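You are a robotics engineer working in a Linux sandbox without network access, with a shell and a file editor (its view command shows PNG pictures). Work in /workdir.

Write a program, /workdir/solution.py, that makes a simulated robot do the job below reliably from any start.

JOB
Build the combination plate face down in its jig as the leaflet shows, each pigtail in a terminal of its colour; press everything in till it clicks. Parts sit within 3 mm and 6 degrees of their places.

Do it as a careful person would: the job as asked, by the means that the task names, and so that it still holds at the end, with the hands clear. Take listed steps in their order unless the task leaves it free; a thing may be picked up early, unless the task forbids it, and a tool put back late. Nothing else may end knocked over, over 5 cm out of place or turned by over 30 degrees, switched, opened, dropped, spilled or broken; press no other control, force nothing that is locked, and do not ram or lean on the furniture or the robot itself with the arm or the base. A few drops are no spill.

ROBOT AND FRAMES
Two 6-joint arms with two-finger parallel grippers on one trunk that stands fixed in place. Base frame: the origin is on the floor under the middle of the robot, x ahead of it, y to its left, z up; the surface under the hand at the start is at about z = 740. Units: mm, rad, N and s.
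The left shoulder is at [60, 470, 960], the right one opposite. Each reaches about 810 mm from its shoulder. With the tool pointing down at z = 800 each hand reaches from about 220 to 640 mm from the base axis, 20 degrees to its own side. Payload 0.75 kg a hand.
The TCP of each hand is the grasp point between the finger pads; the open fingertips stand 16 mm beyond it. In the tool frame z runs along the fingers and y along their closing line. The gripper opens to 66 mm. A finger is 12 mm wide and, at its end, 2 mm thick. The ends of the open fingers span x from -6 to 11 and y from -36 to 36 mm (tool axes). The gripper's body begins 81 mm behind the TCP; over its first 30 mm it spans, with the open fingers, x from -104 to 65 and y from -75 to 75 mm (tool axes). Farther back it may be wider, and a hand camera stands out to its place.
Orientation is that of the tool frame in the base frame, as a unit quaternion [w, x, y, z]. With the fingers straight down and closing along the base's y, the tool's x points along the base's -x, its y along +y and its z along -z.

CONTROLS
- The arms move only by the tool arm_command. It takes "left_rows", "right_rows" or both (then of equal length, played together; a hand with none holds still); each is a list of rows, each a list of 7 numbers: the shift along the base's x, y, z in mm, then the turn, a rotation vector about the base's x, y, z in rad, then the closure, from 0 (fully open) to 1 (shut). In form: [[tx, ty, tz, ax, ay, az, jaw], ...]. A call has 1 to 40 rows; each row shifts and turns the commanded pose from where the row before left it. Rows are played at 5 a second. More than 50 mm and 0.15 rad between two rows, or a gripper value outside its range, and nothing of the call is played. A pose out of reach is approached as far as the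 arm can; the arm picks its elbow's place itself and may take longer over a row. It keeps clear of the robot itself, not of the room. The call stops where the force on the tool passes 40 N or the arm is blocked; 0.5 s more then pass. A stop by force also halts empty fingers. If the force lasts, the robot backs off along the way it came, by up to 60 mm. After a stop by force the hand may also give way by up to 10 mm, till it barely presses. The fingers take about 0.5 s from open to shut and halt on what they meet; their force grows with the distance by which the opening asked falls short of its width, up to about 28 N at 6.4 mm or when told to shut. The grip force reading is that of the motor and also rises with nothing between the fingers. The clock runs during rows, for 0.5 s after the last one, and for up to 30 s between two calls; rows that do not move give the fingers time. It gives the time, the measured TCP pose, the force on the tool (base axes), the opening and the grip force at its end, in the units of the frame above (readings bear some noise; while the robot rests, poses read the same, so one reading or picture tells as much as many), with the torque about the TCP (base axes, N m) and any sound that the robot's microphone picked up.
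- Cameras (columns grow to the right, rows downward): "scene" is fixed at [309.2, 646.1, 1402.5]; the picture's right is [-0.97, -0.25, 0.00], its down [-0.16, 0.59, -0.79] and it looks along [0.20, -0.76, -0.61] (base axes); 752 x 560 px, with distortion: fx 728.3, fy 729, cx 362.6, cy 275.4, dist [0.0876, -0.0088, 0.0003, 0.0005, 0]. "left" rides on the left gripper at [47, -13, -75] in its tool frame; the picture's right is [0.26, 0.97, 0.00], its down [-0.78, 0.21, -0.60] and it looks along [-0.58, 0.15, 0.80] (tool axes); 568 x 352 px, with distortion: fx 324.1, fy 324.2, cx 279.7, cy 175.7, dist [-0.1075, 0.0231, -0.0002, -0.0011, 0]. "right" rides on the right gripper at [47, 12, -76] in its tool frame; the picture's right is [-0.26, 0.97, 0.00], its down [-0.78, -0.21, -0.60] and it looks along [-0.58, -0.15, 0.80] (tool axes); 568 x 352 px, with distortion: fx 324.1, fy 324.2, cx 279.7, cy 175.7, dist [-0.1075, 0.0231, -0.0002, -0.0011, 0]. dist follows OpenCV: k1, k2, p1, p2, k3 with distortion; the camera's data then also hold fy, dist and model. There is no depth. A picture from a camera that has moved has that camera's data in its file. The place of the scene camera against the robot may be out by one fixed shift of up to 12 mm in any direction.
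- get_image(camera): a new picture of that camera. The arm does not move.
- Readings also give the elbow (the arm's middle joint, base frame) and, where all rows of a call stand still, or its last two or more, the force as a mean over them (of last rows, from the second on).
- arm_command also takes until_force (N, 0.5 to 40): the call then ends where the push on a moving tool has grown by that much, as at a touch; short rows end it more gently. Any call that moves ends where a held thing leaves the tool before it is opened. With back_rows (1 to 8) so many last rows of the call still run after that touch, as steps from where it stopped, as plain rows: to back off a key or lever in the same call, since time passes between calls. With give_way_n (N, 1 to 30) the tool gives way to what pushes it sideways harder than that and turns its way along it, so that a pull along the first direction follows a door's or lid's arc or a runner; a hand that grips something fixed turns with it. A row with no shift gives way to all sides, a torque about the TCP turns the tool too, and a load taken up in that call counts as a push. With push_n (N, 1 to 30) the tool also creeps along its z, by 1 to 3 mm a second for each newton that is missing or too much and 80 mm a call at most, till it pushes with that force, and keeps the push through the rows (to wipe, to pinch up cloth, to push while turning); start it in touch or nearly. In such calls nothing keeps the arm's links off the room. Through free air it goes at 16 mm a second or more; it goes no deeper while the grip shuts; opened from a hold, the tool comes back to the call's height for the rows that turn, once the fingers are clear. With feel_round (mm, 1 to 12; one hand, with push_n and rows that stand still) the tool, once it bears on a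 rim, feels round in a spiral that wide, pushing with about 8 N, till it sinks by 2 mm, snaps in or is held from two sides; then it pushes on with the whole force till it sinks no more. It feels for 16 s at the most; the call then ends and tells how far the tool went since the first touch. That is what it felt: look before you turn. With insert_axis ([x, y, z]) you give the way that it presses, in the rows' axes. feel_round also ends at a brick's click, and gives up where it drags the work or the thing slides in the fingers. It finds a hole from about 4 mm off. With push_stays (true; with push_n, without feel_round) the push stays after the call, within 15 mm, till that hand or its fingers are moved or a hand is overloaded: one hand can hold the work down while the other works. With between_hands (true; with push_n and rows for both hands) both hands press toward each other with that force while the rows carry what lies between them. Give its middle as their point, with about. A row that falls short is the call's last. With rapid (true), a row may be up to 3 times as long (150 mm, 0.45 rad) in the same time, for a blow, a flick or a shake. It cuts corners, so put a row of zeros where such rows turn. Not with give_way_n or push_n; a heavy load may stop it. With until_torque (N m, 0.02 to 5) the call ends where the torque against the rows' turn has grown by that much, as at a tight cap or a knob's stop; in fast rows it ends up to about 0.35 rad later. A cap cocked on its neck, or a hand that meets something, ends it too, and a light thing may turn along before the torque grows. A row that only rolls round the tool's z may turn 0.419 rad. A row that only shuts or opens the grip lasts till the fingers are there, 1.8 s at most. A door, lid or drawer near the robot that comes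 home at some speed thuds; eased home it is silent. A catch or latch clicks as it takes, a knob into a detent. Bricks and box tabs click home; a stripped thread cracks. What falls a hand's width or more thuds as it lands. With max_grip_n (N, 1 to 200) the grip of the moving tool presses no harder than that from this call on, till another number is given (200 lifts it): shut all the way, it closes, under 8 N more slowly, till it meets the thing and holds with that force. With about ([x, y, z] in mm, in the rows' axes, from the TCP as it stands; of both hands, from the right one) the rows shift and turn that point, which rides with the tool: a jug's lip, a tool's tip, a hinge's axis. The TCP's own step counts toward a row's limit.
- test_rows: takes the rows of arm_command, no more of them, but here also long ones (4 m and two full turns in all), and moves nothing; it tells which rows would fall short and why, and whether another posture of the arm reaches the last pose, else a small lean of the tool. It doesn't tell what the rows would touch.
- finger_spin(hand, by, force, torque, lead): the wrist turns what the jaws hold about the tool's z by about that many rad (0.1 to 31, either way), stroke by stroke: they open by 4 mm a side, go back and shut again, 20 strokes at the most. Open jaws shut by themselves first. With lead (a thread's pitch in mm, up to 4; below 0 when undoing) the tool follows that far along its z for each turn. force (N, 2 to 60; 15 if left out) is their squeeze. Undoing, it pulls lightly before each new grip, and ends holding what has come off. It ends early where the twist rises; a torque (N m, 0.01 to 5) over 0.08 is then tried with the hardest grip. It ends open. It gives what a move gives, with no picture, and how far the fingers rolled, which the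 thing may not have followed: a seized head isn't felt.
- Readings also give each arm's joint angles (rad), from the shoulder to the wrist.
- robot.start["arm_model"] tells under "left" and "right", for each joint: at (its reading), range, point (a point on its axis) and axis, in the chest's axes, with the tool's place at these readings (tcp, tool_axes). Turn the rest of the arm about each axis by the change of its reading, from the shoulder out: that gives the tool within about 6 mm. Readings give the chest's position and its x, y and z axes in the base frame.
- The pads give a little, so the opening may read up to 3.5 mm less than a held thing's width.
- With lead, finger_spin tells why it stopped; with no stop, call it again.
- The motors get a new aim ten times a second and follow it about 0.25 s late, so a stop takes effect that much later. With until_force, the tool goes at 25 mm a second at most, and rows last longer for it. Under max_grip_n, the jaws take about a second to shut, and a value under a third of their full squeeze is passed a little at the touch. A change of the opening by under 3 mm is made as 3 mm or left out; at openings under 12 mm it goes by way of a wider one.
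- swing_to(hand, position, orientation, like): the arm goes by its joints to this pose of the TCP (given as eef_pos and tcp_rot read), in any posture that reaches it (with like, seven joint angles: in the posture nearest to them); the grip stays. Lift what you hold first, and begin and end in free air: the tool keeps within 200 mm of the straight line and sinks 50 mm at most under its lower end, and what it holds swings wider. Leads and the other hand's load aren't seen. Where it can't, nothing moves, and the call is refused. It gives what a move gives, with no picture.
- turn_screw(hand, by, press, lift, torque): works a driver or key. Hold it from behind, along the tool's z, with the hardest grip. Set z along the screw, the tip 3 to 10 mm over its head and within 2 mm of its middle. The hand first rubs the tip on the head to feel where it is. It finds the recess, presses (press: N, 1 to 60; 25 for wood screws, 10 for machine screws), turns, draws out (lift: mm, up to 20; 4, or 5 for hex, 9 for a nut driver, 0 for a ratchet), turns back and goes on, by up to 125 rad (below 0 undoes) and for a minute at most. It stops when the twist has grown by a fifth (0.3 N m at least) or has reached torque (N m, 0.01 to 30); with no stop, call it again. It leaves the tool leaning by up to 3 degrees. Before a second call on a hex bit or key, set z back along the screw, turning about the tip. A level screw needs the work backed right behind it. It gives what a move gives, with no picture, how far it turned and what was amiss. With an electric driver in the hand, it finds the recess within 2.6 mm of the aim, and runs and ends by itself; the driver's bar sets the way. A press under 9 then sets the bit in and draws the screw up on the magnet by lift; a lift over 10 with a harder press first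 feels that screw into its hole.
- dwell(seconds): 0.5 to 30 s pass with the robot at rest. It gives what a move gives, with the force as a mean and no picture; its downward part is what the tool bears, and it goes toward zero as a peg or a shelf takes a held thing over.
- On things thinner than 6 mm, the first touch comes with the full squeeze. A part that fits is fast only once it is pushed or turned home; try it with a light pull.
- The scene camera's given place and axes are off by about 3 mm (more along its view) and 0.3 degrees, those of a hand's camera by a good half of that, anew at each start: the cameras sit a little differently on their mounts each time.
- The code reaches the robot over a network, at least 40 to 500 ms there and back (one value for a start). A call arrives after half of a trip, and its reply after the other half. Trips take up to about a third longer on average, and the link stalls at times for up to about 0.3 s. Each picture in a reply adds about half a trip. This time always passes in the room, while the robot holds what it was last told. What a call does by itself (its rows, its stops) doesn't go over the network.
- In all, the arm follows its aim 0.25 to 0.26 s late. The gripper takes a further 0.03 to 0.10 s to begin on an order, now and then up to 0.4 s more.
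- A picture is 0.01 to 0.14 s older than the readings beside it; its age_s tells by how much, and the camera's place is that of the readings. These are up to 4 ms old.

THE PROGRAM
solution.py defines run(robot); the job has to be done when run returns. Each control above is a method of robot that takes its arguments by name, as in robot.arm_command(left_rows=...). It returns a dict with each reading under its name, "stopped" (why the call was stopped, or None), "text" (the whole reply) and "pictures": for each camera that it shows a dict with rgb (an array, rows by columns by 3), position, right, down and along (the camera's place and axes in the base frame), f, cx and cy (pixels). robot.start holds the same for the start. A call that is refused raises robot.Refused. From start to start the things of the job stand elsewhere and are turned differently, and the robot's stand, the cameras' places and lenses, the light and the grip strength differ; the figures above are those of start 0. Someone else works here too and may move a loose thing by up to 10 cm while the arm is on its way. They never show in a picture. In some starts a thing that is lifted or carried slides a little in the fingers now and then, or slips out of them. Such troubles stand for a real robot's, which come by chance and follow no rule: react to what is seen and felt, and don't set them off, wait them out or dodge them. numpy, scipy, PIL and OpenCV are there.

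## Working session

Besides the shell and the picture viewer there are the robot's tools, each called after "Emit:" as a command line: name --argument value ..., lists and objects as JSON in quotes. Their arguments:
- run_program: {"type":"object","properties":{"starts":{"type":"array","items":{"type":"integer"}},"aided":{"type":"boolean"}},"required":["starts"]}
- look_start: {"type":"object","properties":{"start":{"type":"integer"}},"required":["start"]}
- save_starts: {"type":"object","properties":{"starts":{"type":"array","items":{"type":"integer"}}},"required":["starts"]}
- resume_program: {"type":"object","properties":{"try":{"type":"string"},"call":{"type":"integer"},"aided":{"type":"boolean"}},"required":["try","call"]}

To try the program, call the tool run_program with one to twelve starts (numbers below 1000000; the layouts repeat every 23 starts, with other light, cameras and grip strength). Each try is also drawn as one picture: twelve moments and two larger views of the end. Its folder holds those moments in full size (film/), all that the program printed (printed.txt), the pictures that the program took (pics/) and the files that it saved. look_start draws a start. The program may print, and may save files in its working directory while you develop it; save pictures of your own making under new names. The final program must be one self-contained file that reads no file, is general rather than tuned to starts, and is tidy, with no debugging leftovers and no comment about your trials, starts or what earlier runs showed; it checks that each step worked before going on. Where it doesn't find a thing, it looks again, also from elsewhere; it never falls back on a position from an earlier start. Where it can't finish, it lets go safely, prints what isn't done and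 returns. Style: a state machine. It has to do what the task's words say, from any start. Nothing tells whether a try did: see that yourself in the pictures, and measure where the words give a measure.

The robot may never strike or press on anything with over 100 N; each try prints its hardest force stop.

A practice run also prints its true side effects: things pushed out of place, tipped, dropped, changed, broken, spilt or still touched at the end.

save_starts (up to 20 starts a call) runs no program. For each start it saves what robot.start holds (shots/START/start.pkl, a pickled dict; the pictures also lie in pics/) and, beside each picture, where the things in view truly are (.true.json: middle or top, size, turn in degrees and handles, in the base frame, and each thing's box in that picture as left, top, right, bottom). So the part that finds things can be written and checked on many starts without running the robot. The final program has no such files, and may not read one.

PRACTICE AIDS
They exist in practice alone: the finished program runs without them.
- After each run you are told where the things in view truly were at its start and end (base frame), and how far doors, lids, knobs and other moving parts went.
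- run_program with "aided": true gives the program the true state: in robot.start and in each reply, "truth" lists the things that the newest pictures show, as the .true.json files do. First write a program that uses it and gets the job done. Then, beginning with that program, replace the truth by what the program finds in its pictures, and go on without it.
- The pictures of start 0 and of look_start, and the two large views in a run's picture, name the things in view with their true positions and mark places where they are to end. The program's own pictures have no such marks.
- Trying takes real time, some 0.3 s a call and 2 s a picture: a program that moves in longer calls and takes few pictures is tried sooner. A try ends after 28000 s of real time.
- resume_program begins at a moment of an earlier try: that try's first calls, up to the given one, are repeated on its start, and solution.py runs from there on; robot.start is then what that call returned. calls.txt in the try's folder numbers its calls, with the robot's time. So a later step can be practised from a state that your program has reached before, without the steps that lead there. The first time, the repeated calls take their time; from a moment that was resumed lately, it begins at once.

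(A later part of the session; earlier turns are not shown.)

View /workdir/v/t.png

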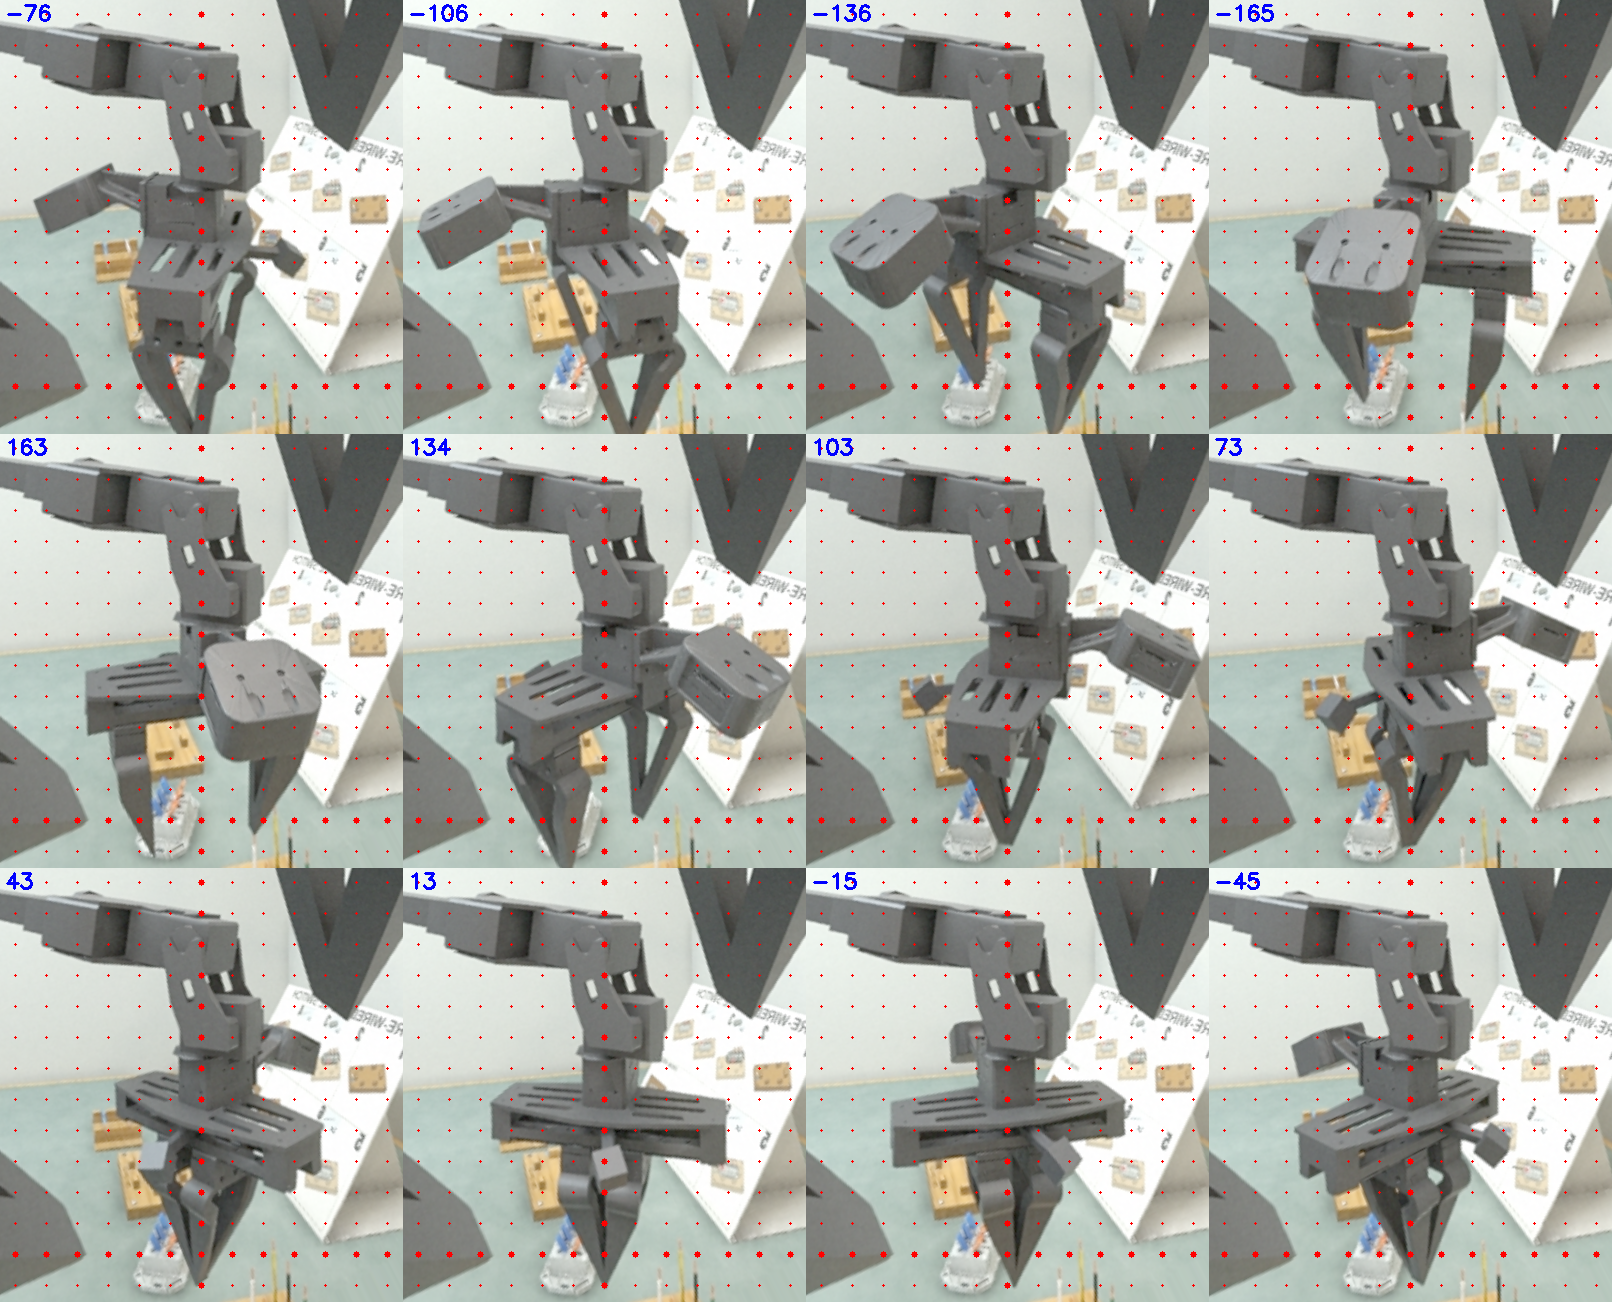

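```bash
cd /workdir && ls && wc -l src/*.py
```

```text
N
__pycache__
a.py
an1.py
an10.py
an2.py
an3.py
an4.py
an5.py
an6.py
an7.py
an8.py
an9.py
base.py
build.sh
cal.pkl
dev.py
dev2.py
e1.py
e2.py
e3.py
e4.py
e5.py
e6.py
e7.py
e8.py
e9.py
exp.py
geo.py
jig_items.pkl
jig_p.pkl
last.sh
models_dev.py
pics
runs
sheet.py
shots
solution.py
src
start0
t1.py
t2.py
v
  192 src/10_geometry.py
  110 src/20_arm.py
  203 src/30_vision.py
  132 src/35_shapes.py
  206 src/40_motion.py
  139 src/50_plan.py
  119 src/60_bench.py
 1101 total
```

```bash
cd /workdir && cat src/10_geometry.py src/20_arm.py src/30_vision.py
```

```text
import itertools
import math

import cv2
import numpy as np
from scipy import ndimage
from scipy.spatial import ConvexHull
from scipy.spatial.transform import Rotation

# ---------------------------------------------------------------------------
# Geometry. Poses are 4 x 4 matrices, lengths mm, angles rad.
# ---------------------------------------------------------------------------

DEG = math.pi / 180
UP = np.array([0.0, 0.0, 1.0])
DOWN = np.diag([-1.0, 1.0, -1.0])
TABLE_Z = 740.0


def unit(v):
    v = np.asarray(v, float)
    return v / np.linalg.norm(v, axis=-1, keepdims=True)


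def wrap(angle):
    return (angle + math.pi) % (2 * math.pi) - math.pi


def rot(vector):
    return cv2.Rodrigues(np.asarray(vector, float))[0]


def rot_x(a):
    c, s = math.cos(a), math.sin(a)
    return np.array([[1, 0, 0], [0, c, -s], [0, s, c]])


def rot_y(a):
    c, s = math.cos(a), math.sin(a)
    return np.array([[c, 0, s], [0, 1, 0], [-s, 0, c]])


def rot_z(a):
    c, s = math.cos(a), math.sin(a)
    return np.array([[c, -s, 0], [s, c, 0], [0, 0, 1]])


def rotvec(matrix):
    return Rotation.from_matrix(matrix).as_rotvec()


def pose(position=(0, 0, 0), rotation=None):
    T = np.eye(4)
    T[:3, 3] = position
    if rotation is not None:
        T[:3, :3] = rotation
    return T


def inverse(T):
    return pose(-T[:3, :3].T @ T[:3, 3], T[:3, :3].T)


def apply(T, points):
    return np.asarray(points, float) @ T[:3, :3].T + T[:3, 3]


def shifted(T, shift):
    return pose(T[:3, 3] + shift, T[:3, :3])


def nudged(T, twist):
    """T shifted by twist[:3] and turned about its own origin by twist[3:]."""
    return pose(T[:3, 3] + twist[:3], rot(twist[3:]) @ T[:3, :3])


def difference(A, B):
    """The twist for which nudged(B, twist) is A."""
    return np.r_[A[:3, 3] - B[:3, 3], rotvec(A[:3, :3] @ B[:3, :3].T)]


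def heading(vector):
    return math.atan2(vector[1], vector[0])


def tilt_of(T):
    return math.acos(np.clip(T[2, 2], -1, 1))


def box(x0, x1, y0, y1, z0, z1):
    return np.array(list(itertools.product((x0, x1), (y0, y1), (z0, z1))), float)


def mirrored(solids, *axes):
    """The solids with their mirror images across the given axes."""
    for axis in axes:
        flip = np.where(np.arange(3) == axis, -1, 1)
        solids = solids + [s * flip for s in solids]
    return solids


def circle(centre, radius, count=20):
    a = np.linspace(0, 2 * math.pi, count + 1)
    return np.asarray(centre, float) + radius * np.c_[np.cos(a), np.sin(a), 0 * a]


class Shape:
    """A rigid thing: convex solids, plus lines drawn on them.

    It holds sample points along every edge that a camera could see.
    """

    def __init__(self, solids, lines=(), spacing=2.0):
        self.solids = self.bulk = [np.asarray(s, float) for s in solids]
        self.corners = np.vstack(self.solids)
        hulls = [ConvexHull(s) for s in self.solids]
        faces = [np.unique(h.equations.round(6), axis=0) for h in hulls]
        most = max(len(f) for f in faces)
        self.planes = np.array([np.vstack([f] + [f[:1]] * (most - len(f))) for f in faces])
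        points, tangents = self._sample([e for h in hulls for e in self._creases(h)], spacing)
        real = self._is_crease(points, tangents)
        points, tangents = points[real], tangents[real]
        if len(lines):
            drawn = self._sample([e for line in lines for e in zip(line[:-1], line[1:])], spacing)
            points, tangents = np.vstack([points, drawn[0]]), np.vstack([tangents, drawn[1]])
        self.points, self.tangents = points, tangents

    @staticmethod
    def _creases(hull):
        for i, neighbours in enumerate(hull.neighbors):
            for k, j in enumerate(neighbours):
                if j > i and hull.equations[i, :3] @ hull.equations[j, :3] < 0.95:
                    yield hull.points[np.delete(hull.simplices[i], k)]

    @staticmethod
    def _sample(segments, spacing):
        points, tangents = [], []
        for a, b in segments:
            count = max(1, round(np.linalg.norm(b - a) / spacing))
            points.append(a + np.outer((np.arange(count) + 0.5) / count, b - a))
            tangents.append(np.tile(unit(b - a), (count, 1)))
        return np.vstack(points), np.vstack(tangents)

    def _is_crease(self, points, tangents):
        u = unit(np.cross(tangents, [0.31, 0.52, 0.79]))
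        v = np.cross(tangents, u)
        filled = sum(self.clearance(points + 0.2 * (math.cos(a) * u + math.sin(a) * v)) < 0
                     for a in np.arange(16) * math.pi / 8)
        return (filled != 8) & (filled != 16)

    def outline(self, eye):
        """Points and tangents of the edges that may show from this eye."""
        return self.points, self.tangents

    def clearance(self, points):
        """Roughly how far each point lies outside the shape."""
        height = np.einsum('sfk,nk->nsf', self.planes[..., :3], points) + self.planes[..., 3]
        return height.max(2).min(1)

    def hides(self, eye, points):
        """Whether the shape stands between the eye and each point."""
        rays = points - eye
        rays *= 1 - 0.4 / np.linalg.norm(rays, axis=1, keepdims=True)
        slope = np.einsum('sfk,nk->nsf', self.planes[..., :3], rays)
        height = self.planes[..., :3] @ eye + self.planes[..., 3] + 0.03
        crossing = -height / np.where(np.abs(slope) < 1e-9, 1e-9, slope)
        enter = np.where(slope < 0, crossing, 0).max(2)
        leave = np.where(slope >= 0, crossing, 1).min(2)
        return (np.maximum(enter, 0) < np.minimum(leave, 1)).any(1)


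class Rod(Shape):
    """A round rod along z, in sections (from, to, radius). Its outline depends on the eye."""

    def __init__(self, sections):
        super().__init__([np.vstack([circle((0, 0, z), 0.5 * r, 6)[:-1] for z in (z0 + 0.5, z1 - 0.5)])
                          for z0, z1, r in sections])
        self.sections = sections
        self.bulk = [np.vstack([circle((0, 0, z), r, 8)[:-1] for z in (z0, z1)]) for z0, z1, r in sections]
        self.corners = np.vstack(self.bulk)

    def outline(self, eye):
        toward = unit([eye[0], eye[1], 0])
        across = np.cross(UP, toward)
        sides = [(z0 * UP + k * r * across, z1 * UP + k * r * across) for z0, z1, r in self.sections for k in (-1, 1)]
        ends = []
        for z0, z1, r in self.sections:
            for z, outward in ((z0, -1), (z1, 1)):
                if not any(a <= z + outward * 0.1 <= b and wider > r for a, b, wider in self.sections):
                    rim = z * UP - 0.8 * r * toward * np.sign((eye[2] - z) * outward)
                    ends.append((rim - 0.6 * r * across, rim + 0.6 * r * across))
        return [np.vstack(pair) for pair in zip(self._sample(sides, 1.5), self._sample(ends, 0.3))]


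# ---------------------------------------------------------------------------
# The arms' kinematics and the hand's shape.
# ---------------------------------------------------------------------------

UPPER_ARM = np.array([59.55, 0.0, 300.0])
FOREARM = 300.0
HAND = 199.72
REACH = 599.0
JOINT_MIN = np.array([-1.2, -1.7, 0.2, -2.6, 0.2, -2.95])
JOINT_MAX = np.array([2.6, 1.15, 2.9, 2.6, 2.1, 2.95])
WRIST_TO_TOOL = rot_y(math.pi / 2)
FULL_OPENING = 66.0


class Chain:
    """Kinematics of one six-joint arm; the left one mirrors the right."""

    def __init__(self, side):
        self.sign = 1.0 if side == 'right' else -1.0
        self.shoulder = np.array([60.0, -470.0 * self.sign, 960.0])

    def links(self, q):
        """The tool's pose, the six joint axes and a point on each."""
        g = self.sign
        upper = rot_z(g * q[0]) @ rot_y(q[1])
        lower = upper @ rot_y(q[2] - math.pi / 2)
        hand = lower @ rot_x(g * q[3]) @ rot_y(q[4])
        elbow = self.shoulder + upper @ UPPER_ARM
        wrist = elbow + lower[:, 0] * FOREARM
        tool = pose(wrist + hand[:, 0] * HAND, hand @ rot_x(g * q[5]) @ WRIST_TO_TOOL)
        axes = np.array([g * UP, upper[:, 1], upper[:, 1], g * lower[:, 0], hand[:, 1], g * hand[:, 0]])
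        return tool, axes, np.array([self.shoulder, self.shoulder, elbow, wrist, wrist, wrist])

    def tool(self, q):
        return self.links(q)[0]

    def jacobian(self, q, point=None):
        """Twist of the hand, taken at a point, per unit of each joint."""
        tool, axes, points = self.links(q)
        point = tool[:3, 3] if point is None else point
        return np.vstack([np.cross(axes, point - points).T, axes.T])

    def joints(self, T):
        """Joint angles for one tool pose or a stack of them, and the wrist's distance from the shoulder."""
        wrist = T[..., :3, 3] - T[..., :3, 2] * HAND - self.shoulder
        upper, bend = np.linalg.norm(UPPER_ARM), math.atan2(UPPER_ARM[0], UPPER_ARM[2])
        distance = np.linalg.norm(wrist, axis=-1)
        d = np.clip(distance, 50.0, upper + FOREARM - 0.01)
        waist = np.arctan2(wrist[..., 1], wrist[..., 0])
        shoulder = (np.arccos(wrist[..., 2] / distance) - bend
                    - np.arccos((upper ** 2 + d * d - FOREARM ** 2) / (2 * upper * d)))
        elbow = math.pi + bend - np.arccos((upper ** 2 + FOREARM ** 2 - d * d) / (2 * upper * FOREARM))
        lower = Rotation.from_euler('ZY', np.stack([waist, shoulder + elbow - math.pi / 2], -1).reshape(-1, 2))
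        M = lower.inv().as_matrix().reshape(T[..., :3, :3].shape) @ T[..., :3, :3] @ WRIST_TO_TOOL.T
        twist, roll = np.arctan2(M[..., 1, 0], -M[..., 2, 0]), np.arctan2(M[..., 0, 1], M[..., 0, 2])
        pitch = np.arccos(np.clip(M[..., 0, 0], -1, 1))
        g = self.sign
        return np.stack([g * waist, shoulder, elbow, g * twist, pitch, g * roll], -1), distance

    def weight_torques(self, q):
        """About what torque, in N m, the arm's own weight puts on each joint."""
        tool, axes, points = self.links(q)
        masses = ((0.8, (points[1] + points[2]) / 2, 2), (0.7, (points[2] + points[3]) / 2, 3),
                  (0.9, apply(tool, [0, 0, -120]), 6))
        return sum(kg * 9.81e-3 * (np.cross(centre - points, -UP) * axes).sum(1) * (np.arange(6) < carriers)
                   for kg, centre, carriers in masses)


def finger(opening):
    """The two fingers in the tool frame, as convex solids."""
    taper = [box(-2.3 - 0.215 * d, 7.3 + 0.228 * d, 0, 1.2 + 0.4 * d, 16 - d, 16 - d) for d in range(0, 81, 10)]
    knuckle = [(21, -41), (26, -46), (29.5, -50.7), (31, -54.8), (30, -58.5), (25, -63), (18, -67), (10, -50)]
    parts = [np.vstack(pair) for pair in zip(taper[:-1], taper[1:])]
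    parts += [np.array([(x, y, z) for x, z in knuckle for y in (y0, y0 + 9)]) for y0 in (0, 9, 18)]
    return mirrored([p + [0, opening / 2, 0] for p in parts], 1)


def surface(solids, spacing):
    """Points spread over the faces of convex solids."""
    points = []
    for solid in solids:
        for a, b, c in solid[ConvexHull(solid).simplices]:
            n = math.ceil(2 * max(np.linalg.norm([b - a, c - a, c - b], axis=1)) / spacing)
            points += [a + (b - a) * i / n + (c - a) * j / n for i in range(n + 1) for j in range(n + 1 - i)]
    points = np.array(points)
    kept = np.unique(np.round(points / spacing), axis=0, return_index=True)[1]
    return np.unique(np.vstack([points[kept]] + list(solids)), axis=0)


def finger_slice(near, far):
    """The room that one finger takes between two distances from its tip."""
    return np.vstack([box(min(-4.5, -2.3 - 0.215 * d), max(10.5, 7.3 + 0.228 * d), 0, 2 + 0.38 * d, 16 - d, 16 - d)
                      for d in (near, far)])


TIP = np.array([3.0, 0.0, 16.0])
TIP_HALF_WIDTH = 7.5
HAND_BODY = [box(-104, 65, -75, 75, -150, -81), box(30, 75, -45, 45, -110, -62), box(-35, 35, -35, 35, -235, -150)]
HAND_SOLIDS = Shape(HAND_BODY + [box(-22, 32, -62, 62, -81, -30), box(-13, 18, -52, 52, -30, 16)])
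FINGERTIP_POINTS = surface([finger_slice(0, 14), finger_slice(14, 35)], 3.5)
FINGER_POINTS = surface([finger_slice(35, 95), box(15, 31, 0, 27, -63, -44)], 7)
BODY_POINTS = surface(HAND_BODY, 18)


def hand_points(opening):
    """Points on the fingertips, the fingers and the body of a hand with this opening."""
    return [np.vstack(mirrored([points + [0, opening / 2, 0]], 1)) for points in (FINGERTIP_POINTS, FINGER_POINTS)
            ] + [BODY_POINTS]


# ---------------------------------------------------------------------------
# Pictures, and fitting a shape's edges to them.
# ---------------------------------------------------------------------------

OPPONENT = np.array([[0.33, 0.34, 0.33], [0.9, -0.9, 0.0], [0.35, 0.35, -0.7]], np.float32)


def sample(image, uv):
    """The image, interpolated at an array of pixel positions."""
    uv = np.asarray(uv, np.float32)
    flat = uv.reshape(-1, 2)
    flat = np.vstack([flat, np.zeros((-len(flat) % 256, 2), np.float32)]).reshape(-1, 256, 2)
    values = cv2.remap(image, flat, None, cv2.INTER_LINEAR, borderMode=cv2.BORDER_REPLICATE)
    values = values.reshape((-1,) + image.shape[2:])[:uv.size // 2]
    return values.reshape(uv.shape[:-1] + image.shape[2:])


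class View:
    """One picture, with its camera's lens and pose."""

    def __init__(self, picture):
        self.rgb = np.asarray(picture['rgb'], np.float32)
        self.focal = np.array([picture['f'], picture.get('fy', picture['f'])])
        self.centre = np.array([picture['cx'], picture['cy']])
        self.dist = np.array(picture.get('dist', [0] * 5), float)
        axes = np.array([picture['right'], picture['down'], picture['along']], float).T
        self.T = pose(picture['position'], Rotation.from_matrix(axes).as_matrix())
        self.size = np.array(self.rgb.shape[1::-1])
        self.free = np.zeros(self.rgb.shape[:2], np.uint8)
        self.free[3:-3, 3:-3] = 1
        level = np.percentile(self.rgb[::4, ::4, 1], 70)
        smooth = cv2.GaussianBlur(self.rgb, (0, 0), 0.7) @ OPPONENT.T * (150 / max(level, 30))
        self.dx = cv2.Sobel(smooth, cv2.CV_32F, 1, 0, scale=0.125)
        self.dy = cv2.Sobel(smooth, cv2.CV_32F, 0, 1, scale=0.125)

    def pixels(self, local):
        """Pixel positions of points given in the camera's frame."""
        xy = local[..., :2] / np.maximum(local[..., 2:], 1.0)
        xy = np.clip(xy, -3, 3)
        k1, k2, p1, p2, k3 = self.dist
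        x, y = xy[..., 0], xy[..., 1]
        r2 = np.minimum(x * x + y * y, 2.0)
        radial = 1 + r2 * (k1 + r2 * (k2 + r2 * k3))
        bent = np.stack([x * radial + 2 * p1 * x * y + p2 * (r2 + 2 * x * x),
                         y * radial + 2 * p2 * x * y + p1 * (r2 + 2 * y * y)], -1)
        return bent * self.focal + self.centre

    def project(self, points):
        return self.pixels(apply(inverse(self.T), points))

    def rays(self, uv):
        K = np.array([[self.focal[0], 0, self.centre[0]], [0, self.focal[1], self.centre[1]], [0, 0, 1]])
        xy = cv2.undistortPoints(np.asarray(uv, float).reshape(-1, 1, 2), K, self.dist).reshape(-1, 2)
        return unit(np.c_[xy, np.ones(len(xy))]) @ self.T[:3, :3].T

    def on_level(self, uv, z):
        rays = self.rays(uv)
        return self.T[:3, 3] + rays * ((z - self.T[2, 3]) / np.minimum(rays[:, 2:], -1e-3))

    def is_free(self, uv):
        ij = np.clip(np.rint(uv), 0, self.size - 1).astype(int)
        return self.free[ij[..., 1], ij[..., 0]] > 0

    def silhouette(self, solids, T):
        mask = np.zeros_like(self.free)
        to_camera = inverse(self.T) @ T
        for solid in solids:
            local = apply(to_camera, solid)
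            if local[:, 2].min() > 5:
                outline = cv2.convexHull(np.rint(self.pixels(local) * 8).astype(np.int32))
                cv2.fillConvexPoly(mask, outline, 1, shift=3)
        return mask

    def cover(self, solids, T, margin=3):
        """Leave out the pixels behind these solids."""
        kernel = np.ones((2 * margin + 1,) * 2, np.uint8)
        self.free[cv2.dilate(self.silhouette(solids, T), kernel) > 0] = 0

    def contrast(self, uv, normals):
        """Strength of an edge across the given normals, per pixel."""
        across = sample(self.dx, uv) * normals[..., :1] + sample(self.dy, uv) * normals[..., 1:]
        return np.linalg.norm(across, axis=-1) * self.is_free(uv)


class Edges:
    """The edge points of a shape that one view can see."""

    def __init__(self, view, shape, T, others=()):
        self.view = view
        eye = view.T[:3, 3]
        points, tangents = shape.outline(apply(inverse(T), eye))
        world = apply(T, points)
        seen = view.is_free(view.project(world)) & (apply(inverse(view.T), world)[:, 2] > 20)
        for other, place in [(shape, T)] + list(others):
            into = inverse(place)
            seen[seen] = ~other.hides(apply(into, eye), apply(into, world[seen]))
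        self.points, self.tangents = points[seen], tangents[seen]

    def __len__(self):
        return len(self.points)

    def project(self, T):
        """Pixel positions, normals, and how many pixels of edge each point stands for."""
        local = inverse(self.view.T) @ T
        uv = self.view.pixels(apply(local, self.points))
        along = self.view.pixels(apply(local, self.points + self.tangents)) - uv
        length = np.linalg.norm(along, axis=1) + 1e-9
        return uv, along[:, ::-1] * [1, -1] / length[:, None], np.minimum(length / 2, 1.0)

    def best_shift(self, T, reach):
        """The shift of the picture, within reach pixels, that puts the most contrast on the edges, and its merit."""
        uv, normals, weight = self.project(T)
        every = slice(None, None, max(1, len(uv) // 250))
        uv, normals, weight = uv[every], normals[every], weight[every]
        steps = np.arange(-reach, reach + 0.1, 1.0 if reach < 10 else 1.5)
        shifts = np.stack(np.meshgrid(steps, steps), -1).reshape(-1, 2)
        contrast = self.view.contrast(uv + shifts[:, None], normals[None])
        merit = (contrast / (contrast + 6)) @ weight / weight.sum() * (1 - 0.08 * (shifts ** 2).sum(1) / reach ** 2)
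        return shifts[np.argmax(merit)], merit.max()

    def match(self, T, reach):
        """For each point: offset to the nearest strong edge along its normal, and a weight."""
        uv, normals, weight = self.project(T)
        steps = np.arange(-reach - 0.5, reach + 0.6, 0.5)
        probes = uv[:, None] + steps[:, None] * normals[:, None]
        side = normals[:, None, ::-1] * [1, -1]
        contrast = sum(self.view.contrast(probes + k * side, normals[:, None]) for k in (-1, 0, 1)) / 3
        left, mid, right = contrast[:, :-2], contrast[:, 1:-1], contrast[:, 2:]
        peak = (mid >= left) & (mid > right) & (np.minimum(left, right) > 0)
        strength = np.where(peak, mid ** 2 / (mid ** 2 + 25), 0)
        best = np.argmax(strength * np.exp(-(steps[1:-1] / reach) ** 2), 1)
        left, mid, right, strength = (a[np.arange(len(uv)), best] for a in (left, mid, right, strength))
        fine = np.clip(0.25 * (right - left) / np.maximum(2 * mid - left - right, 1e-6), -0.25, 0.25)
        return steps[1:-1][best] + fine, strength, weight, normals

    def slopes(self, T, normals):
        """Pixels moved along the normals per unit of each component of a twist of T."""
        into = inverse(self.view.T)
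        arms = self.points @ T[:3, :3].T
        local = apply(into, arms + T[:3, 3])
        uv = self.view.pixels(local)
        moved = [((self.view.pixels(local + 0.1 * axis) - uv) * normals).sum(1) * 10 for axis in into[:3, :3].T]
        linear = np.stack(moved, 1)
        return np.hstack([linear, np.cross(arms, linear)])


class Fit:
    """A pose found in pictures: its information matrix and the share of edges that agree."""

    def __init__(self, T, information, support, count):
        self.T, self.information, self.support, self.count = T, information, support, count


def spread(shift, turn, height=None, yaw=None):
    """Information matrix of a pose that is known to about so many mm and degrees."""
    sigma = [shift, shift, height or shift, turn * DEG, turn * DEG, (yaw or turn) * DEG]
    return np.diag(1 / np.square(sigma))


def fit_shape(views, shape, guess, prior, others=(), reaches=(5, 3.5, 2.5, 2, 1.5, 1.5)):
    """Refine the pose of a shape by its edges, starting from guess and held near it by prior."""
    T = guess
    information, support, count = np.zeros((6, 6)), 0.0, 0.0
    for step, reach in enumerate(reaches):
        if step % 2 == 0:
            seen = [e for e in (Edges(v, shape, T, others) for v in views) if len(e) >= 5]
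        if not seen:
            return Fit(T, np.zeros((6, 6)), 0.0, 0.0)
        matches = [e.match(T, reach) for e in seen]
        J = np.vstack([e.slopes(T, m[3]) for e, m in zip(seen, matches)])
        offset, strength, weight = (np.concatenate([m[k] for m in matches]) for k in range(3))
        twist = np.zeros(6)
        for scale in (reach, reach / 2, reach / 3):
            miss = offset - J @ twist
            trust = strength * weight / (1 + (miss / scale) ** 2) ** 2
            information = J.T @ (J * trust[:, None])
            twist = np.linalg.solve(information + prior, J.T @ (trust * offset) - prior @ difference(T, guess))
        T = nudged(T, twist)
        count = weight.sum()
        support = (strength * weight * (np.abs(offset - J @ twist) < 1.0)).sum() / count
    return Fit(T, information, support, count)


def search_shape(views, shape, guesses, prior, reach, others=(), kept=5):
    """Fits of a shape, best first, from rough guesses that may be out by reach mm."""
    ranked = []
    for T in guesses:
        H, g, score = prior.copy(), np.zeros(6), 0.0
        for view in views:
            edges = Edges(view, shape, T, others)
            if len(edges) >= 10:
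                shift, merit = edges.best_shift(T, reach * view.focal[0] / np.linalg.norm(view.T[:3, 3] - T[:3, 3]))
                normals = edges.project(T)[1]
                J = edges.slopes(T, normals)[:, :3]
                H[:3, :3] += J.T @ J / 50
                g[:3] += J.T @ (normals @ shift) / 50
                score += merit
        ranked.append((score, nudged(T, np.linalg.solve(H, g))))
    ranked.sort(key=lambda entry: -entry[0])
    fits = [fit_shape(views, shape, T, prior, others, (8, 6, 4, 3, 2, 2, 1.5, 1.5)) for _, T in ranked[:kept]]
    return sorted(fits, key=lambda fit: -fit.support)
```

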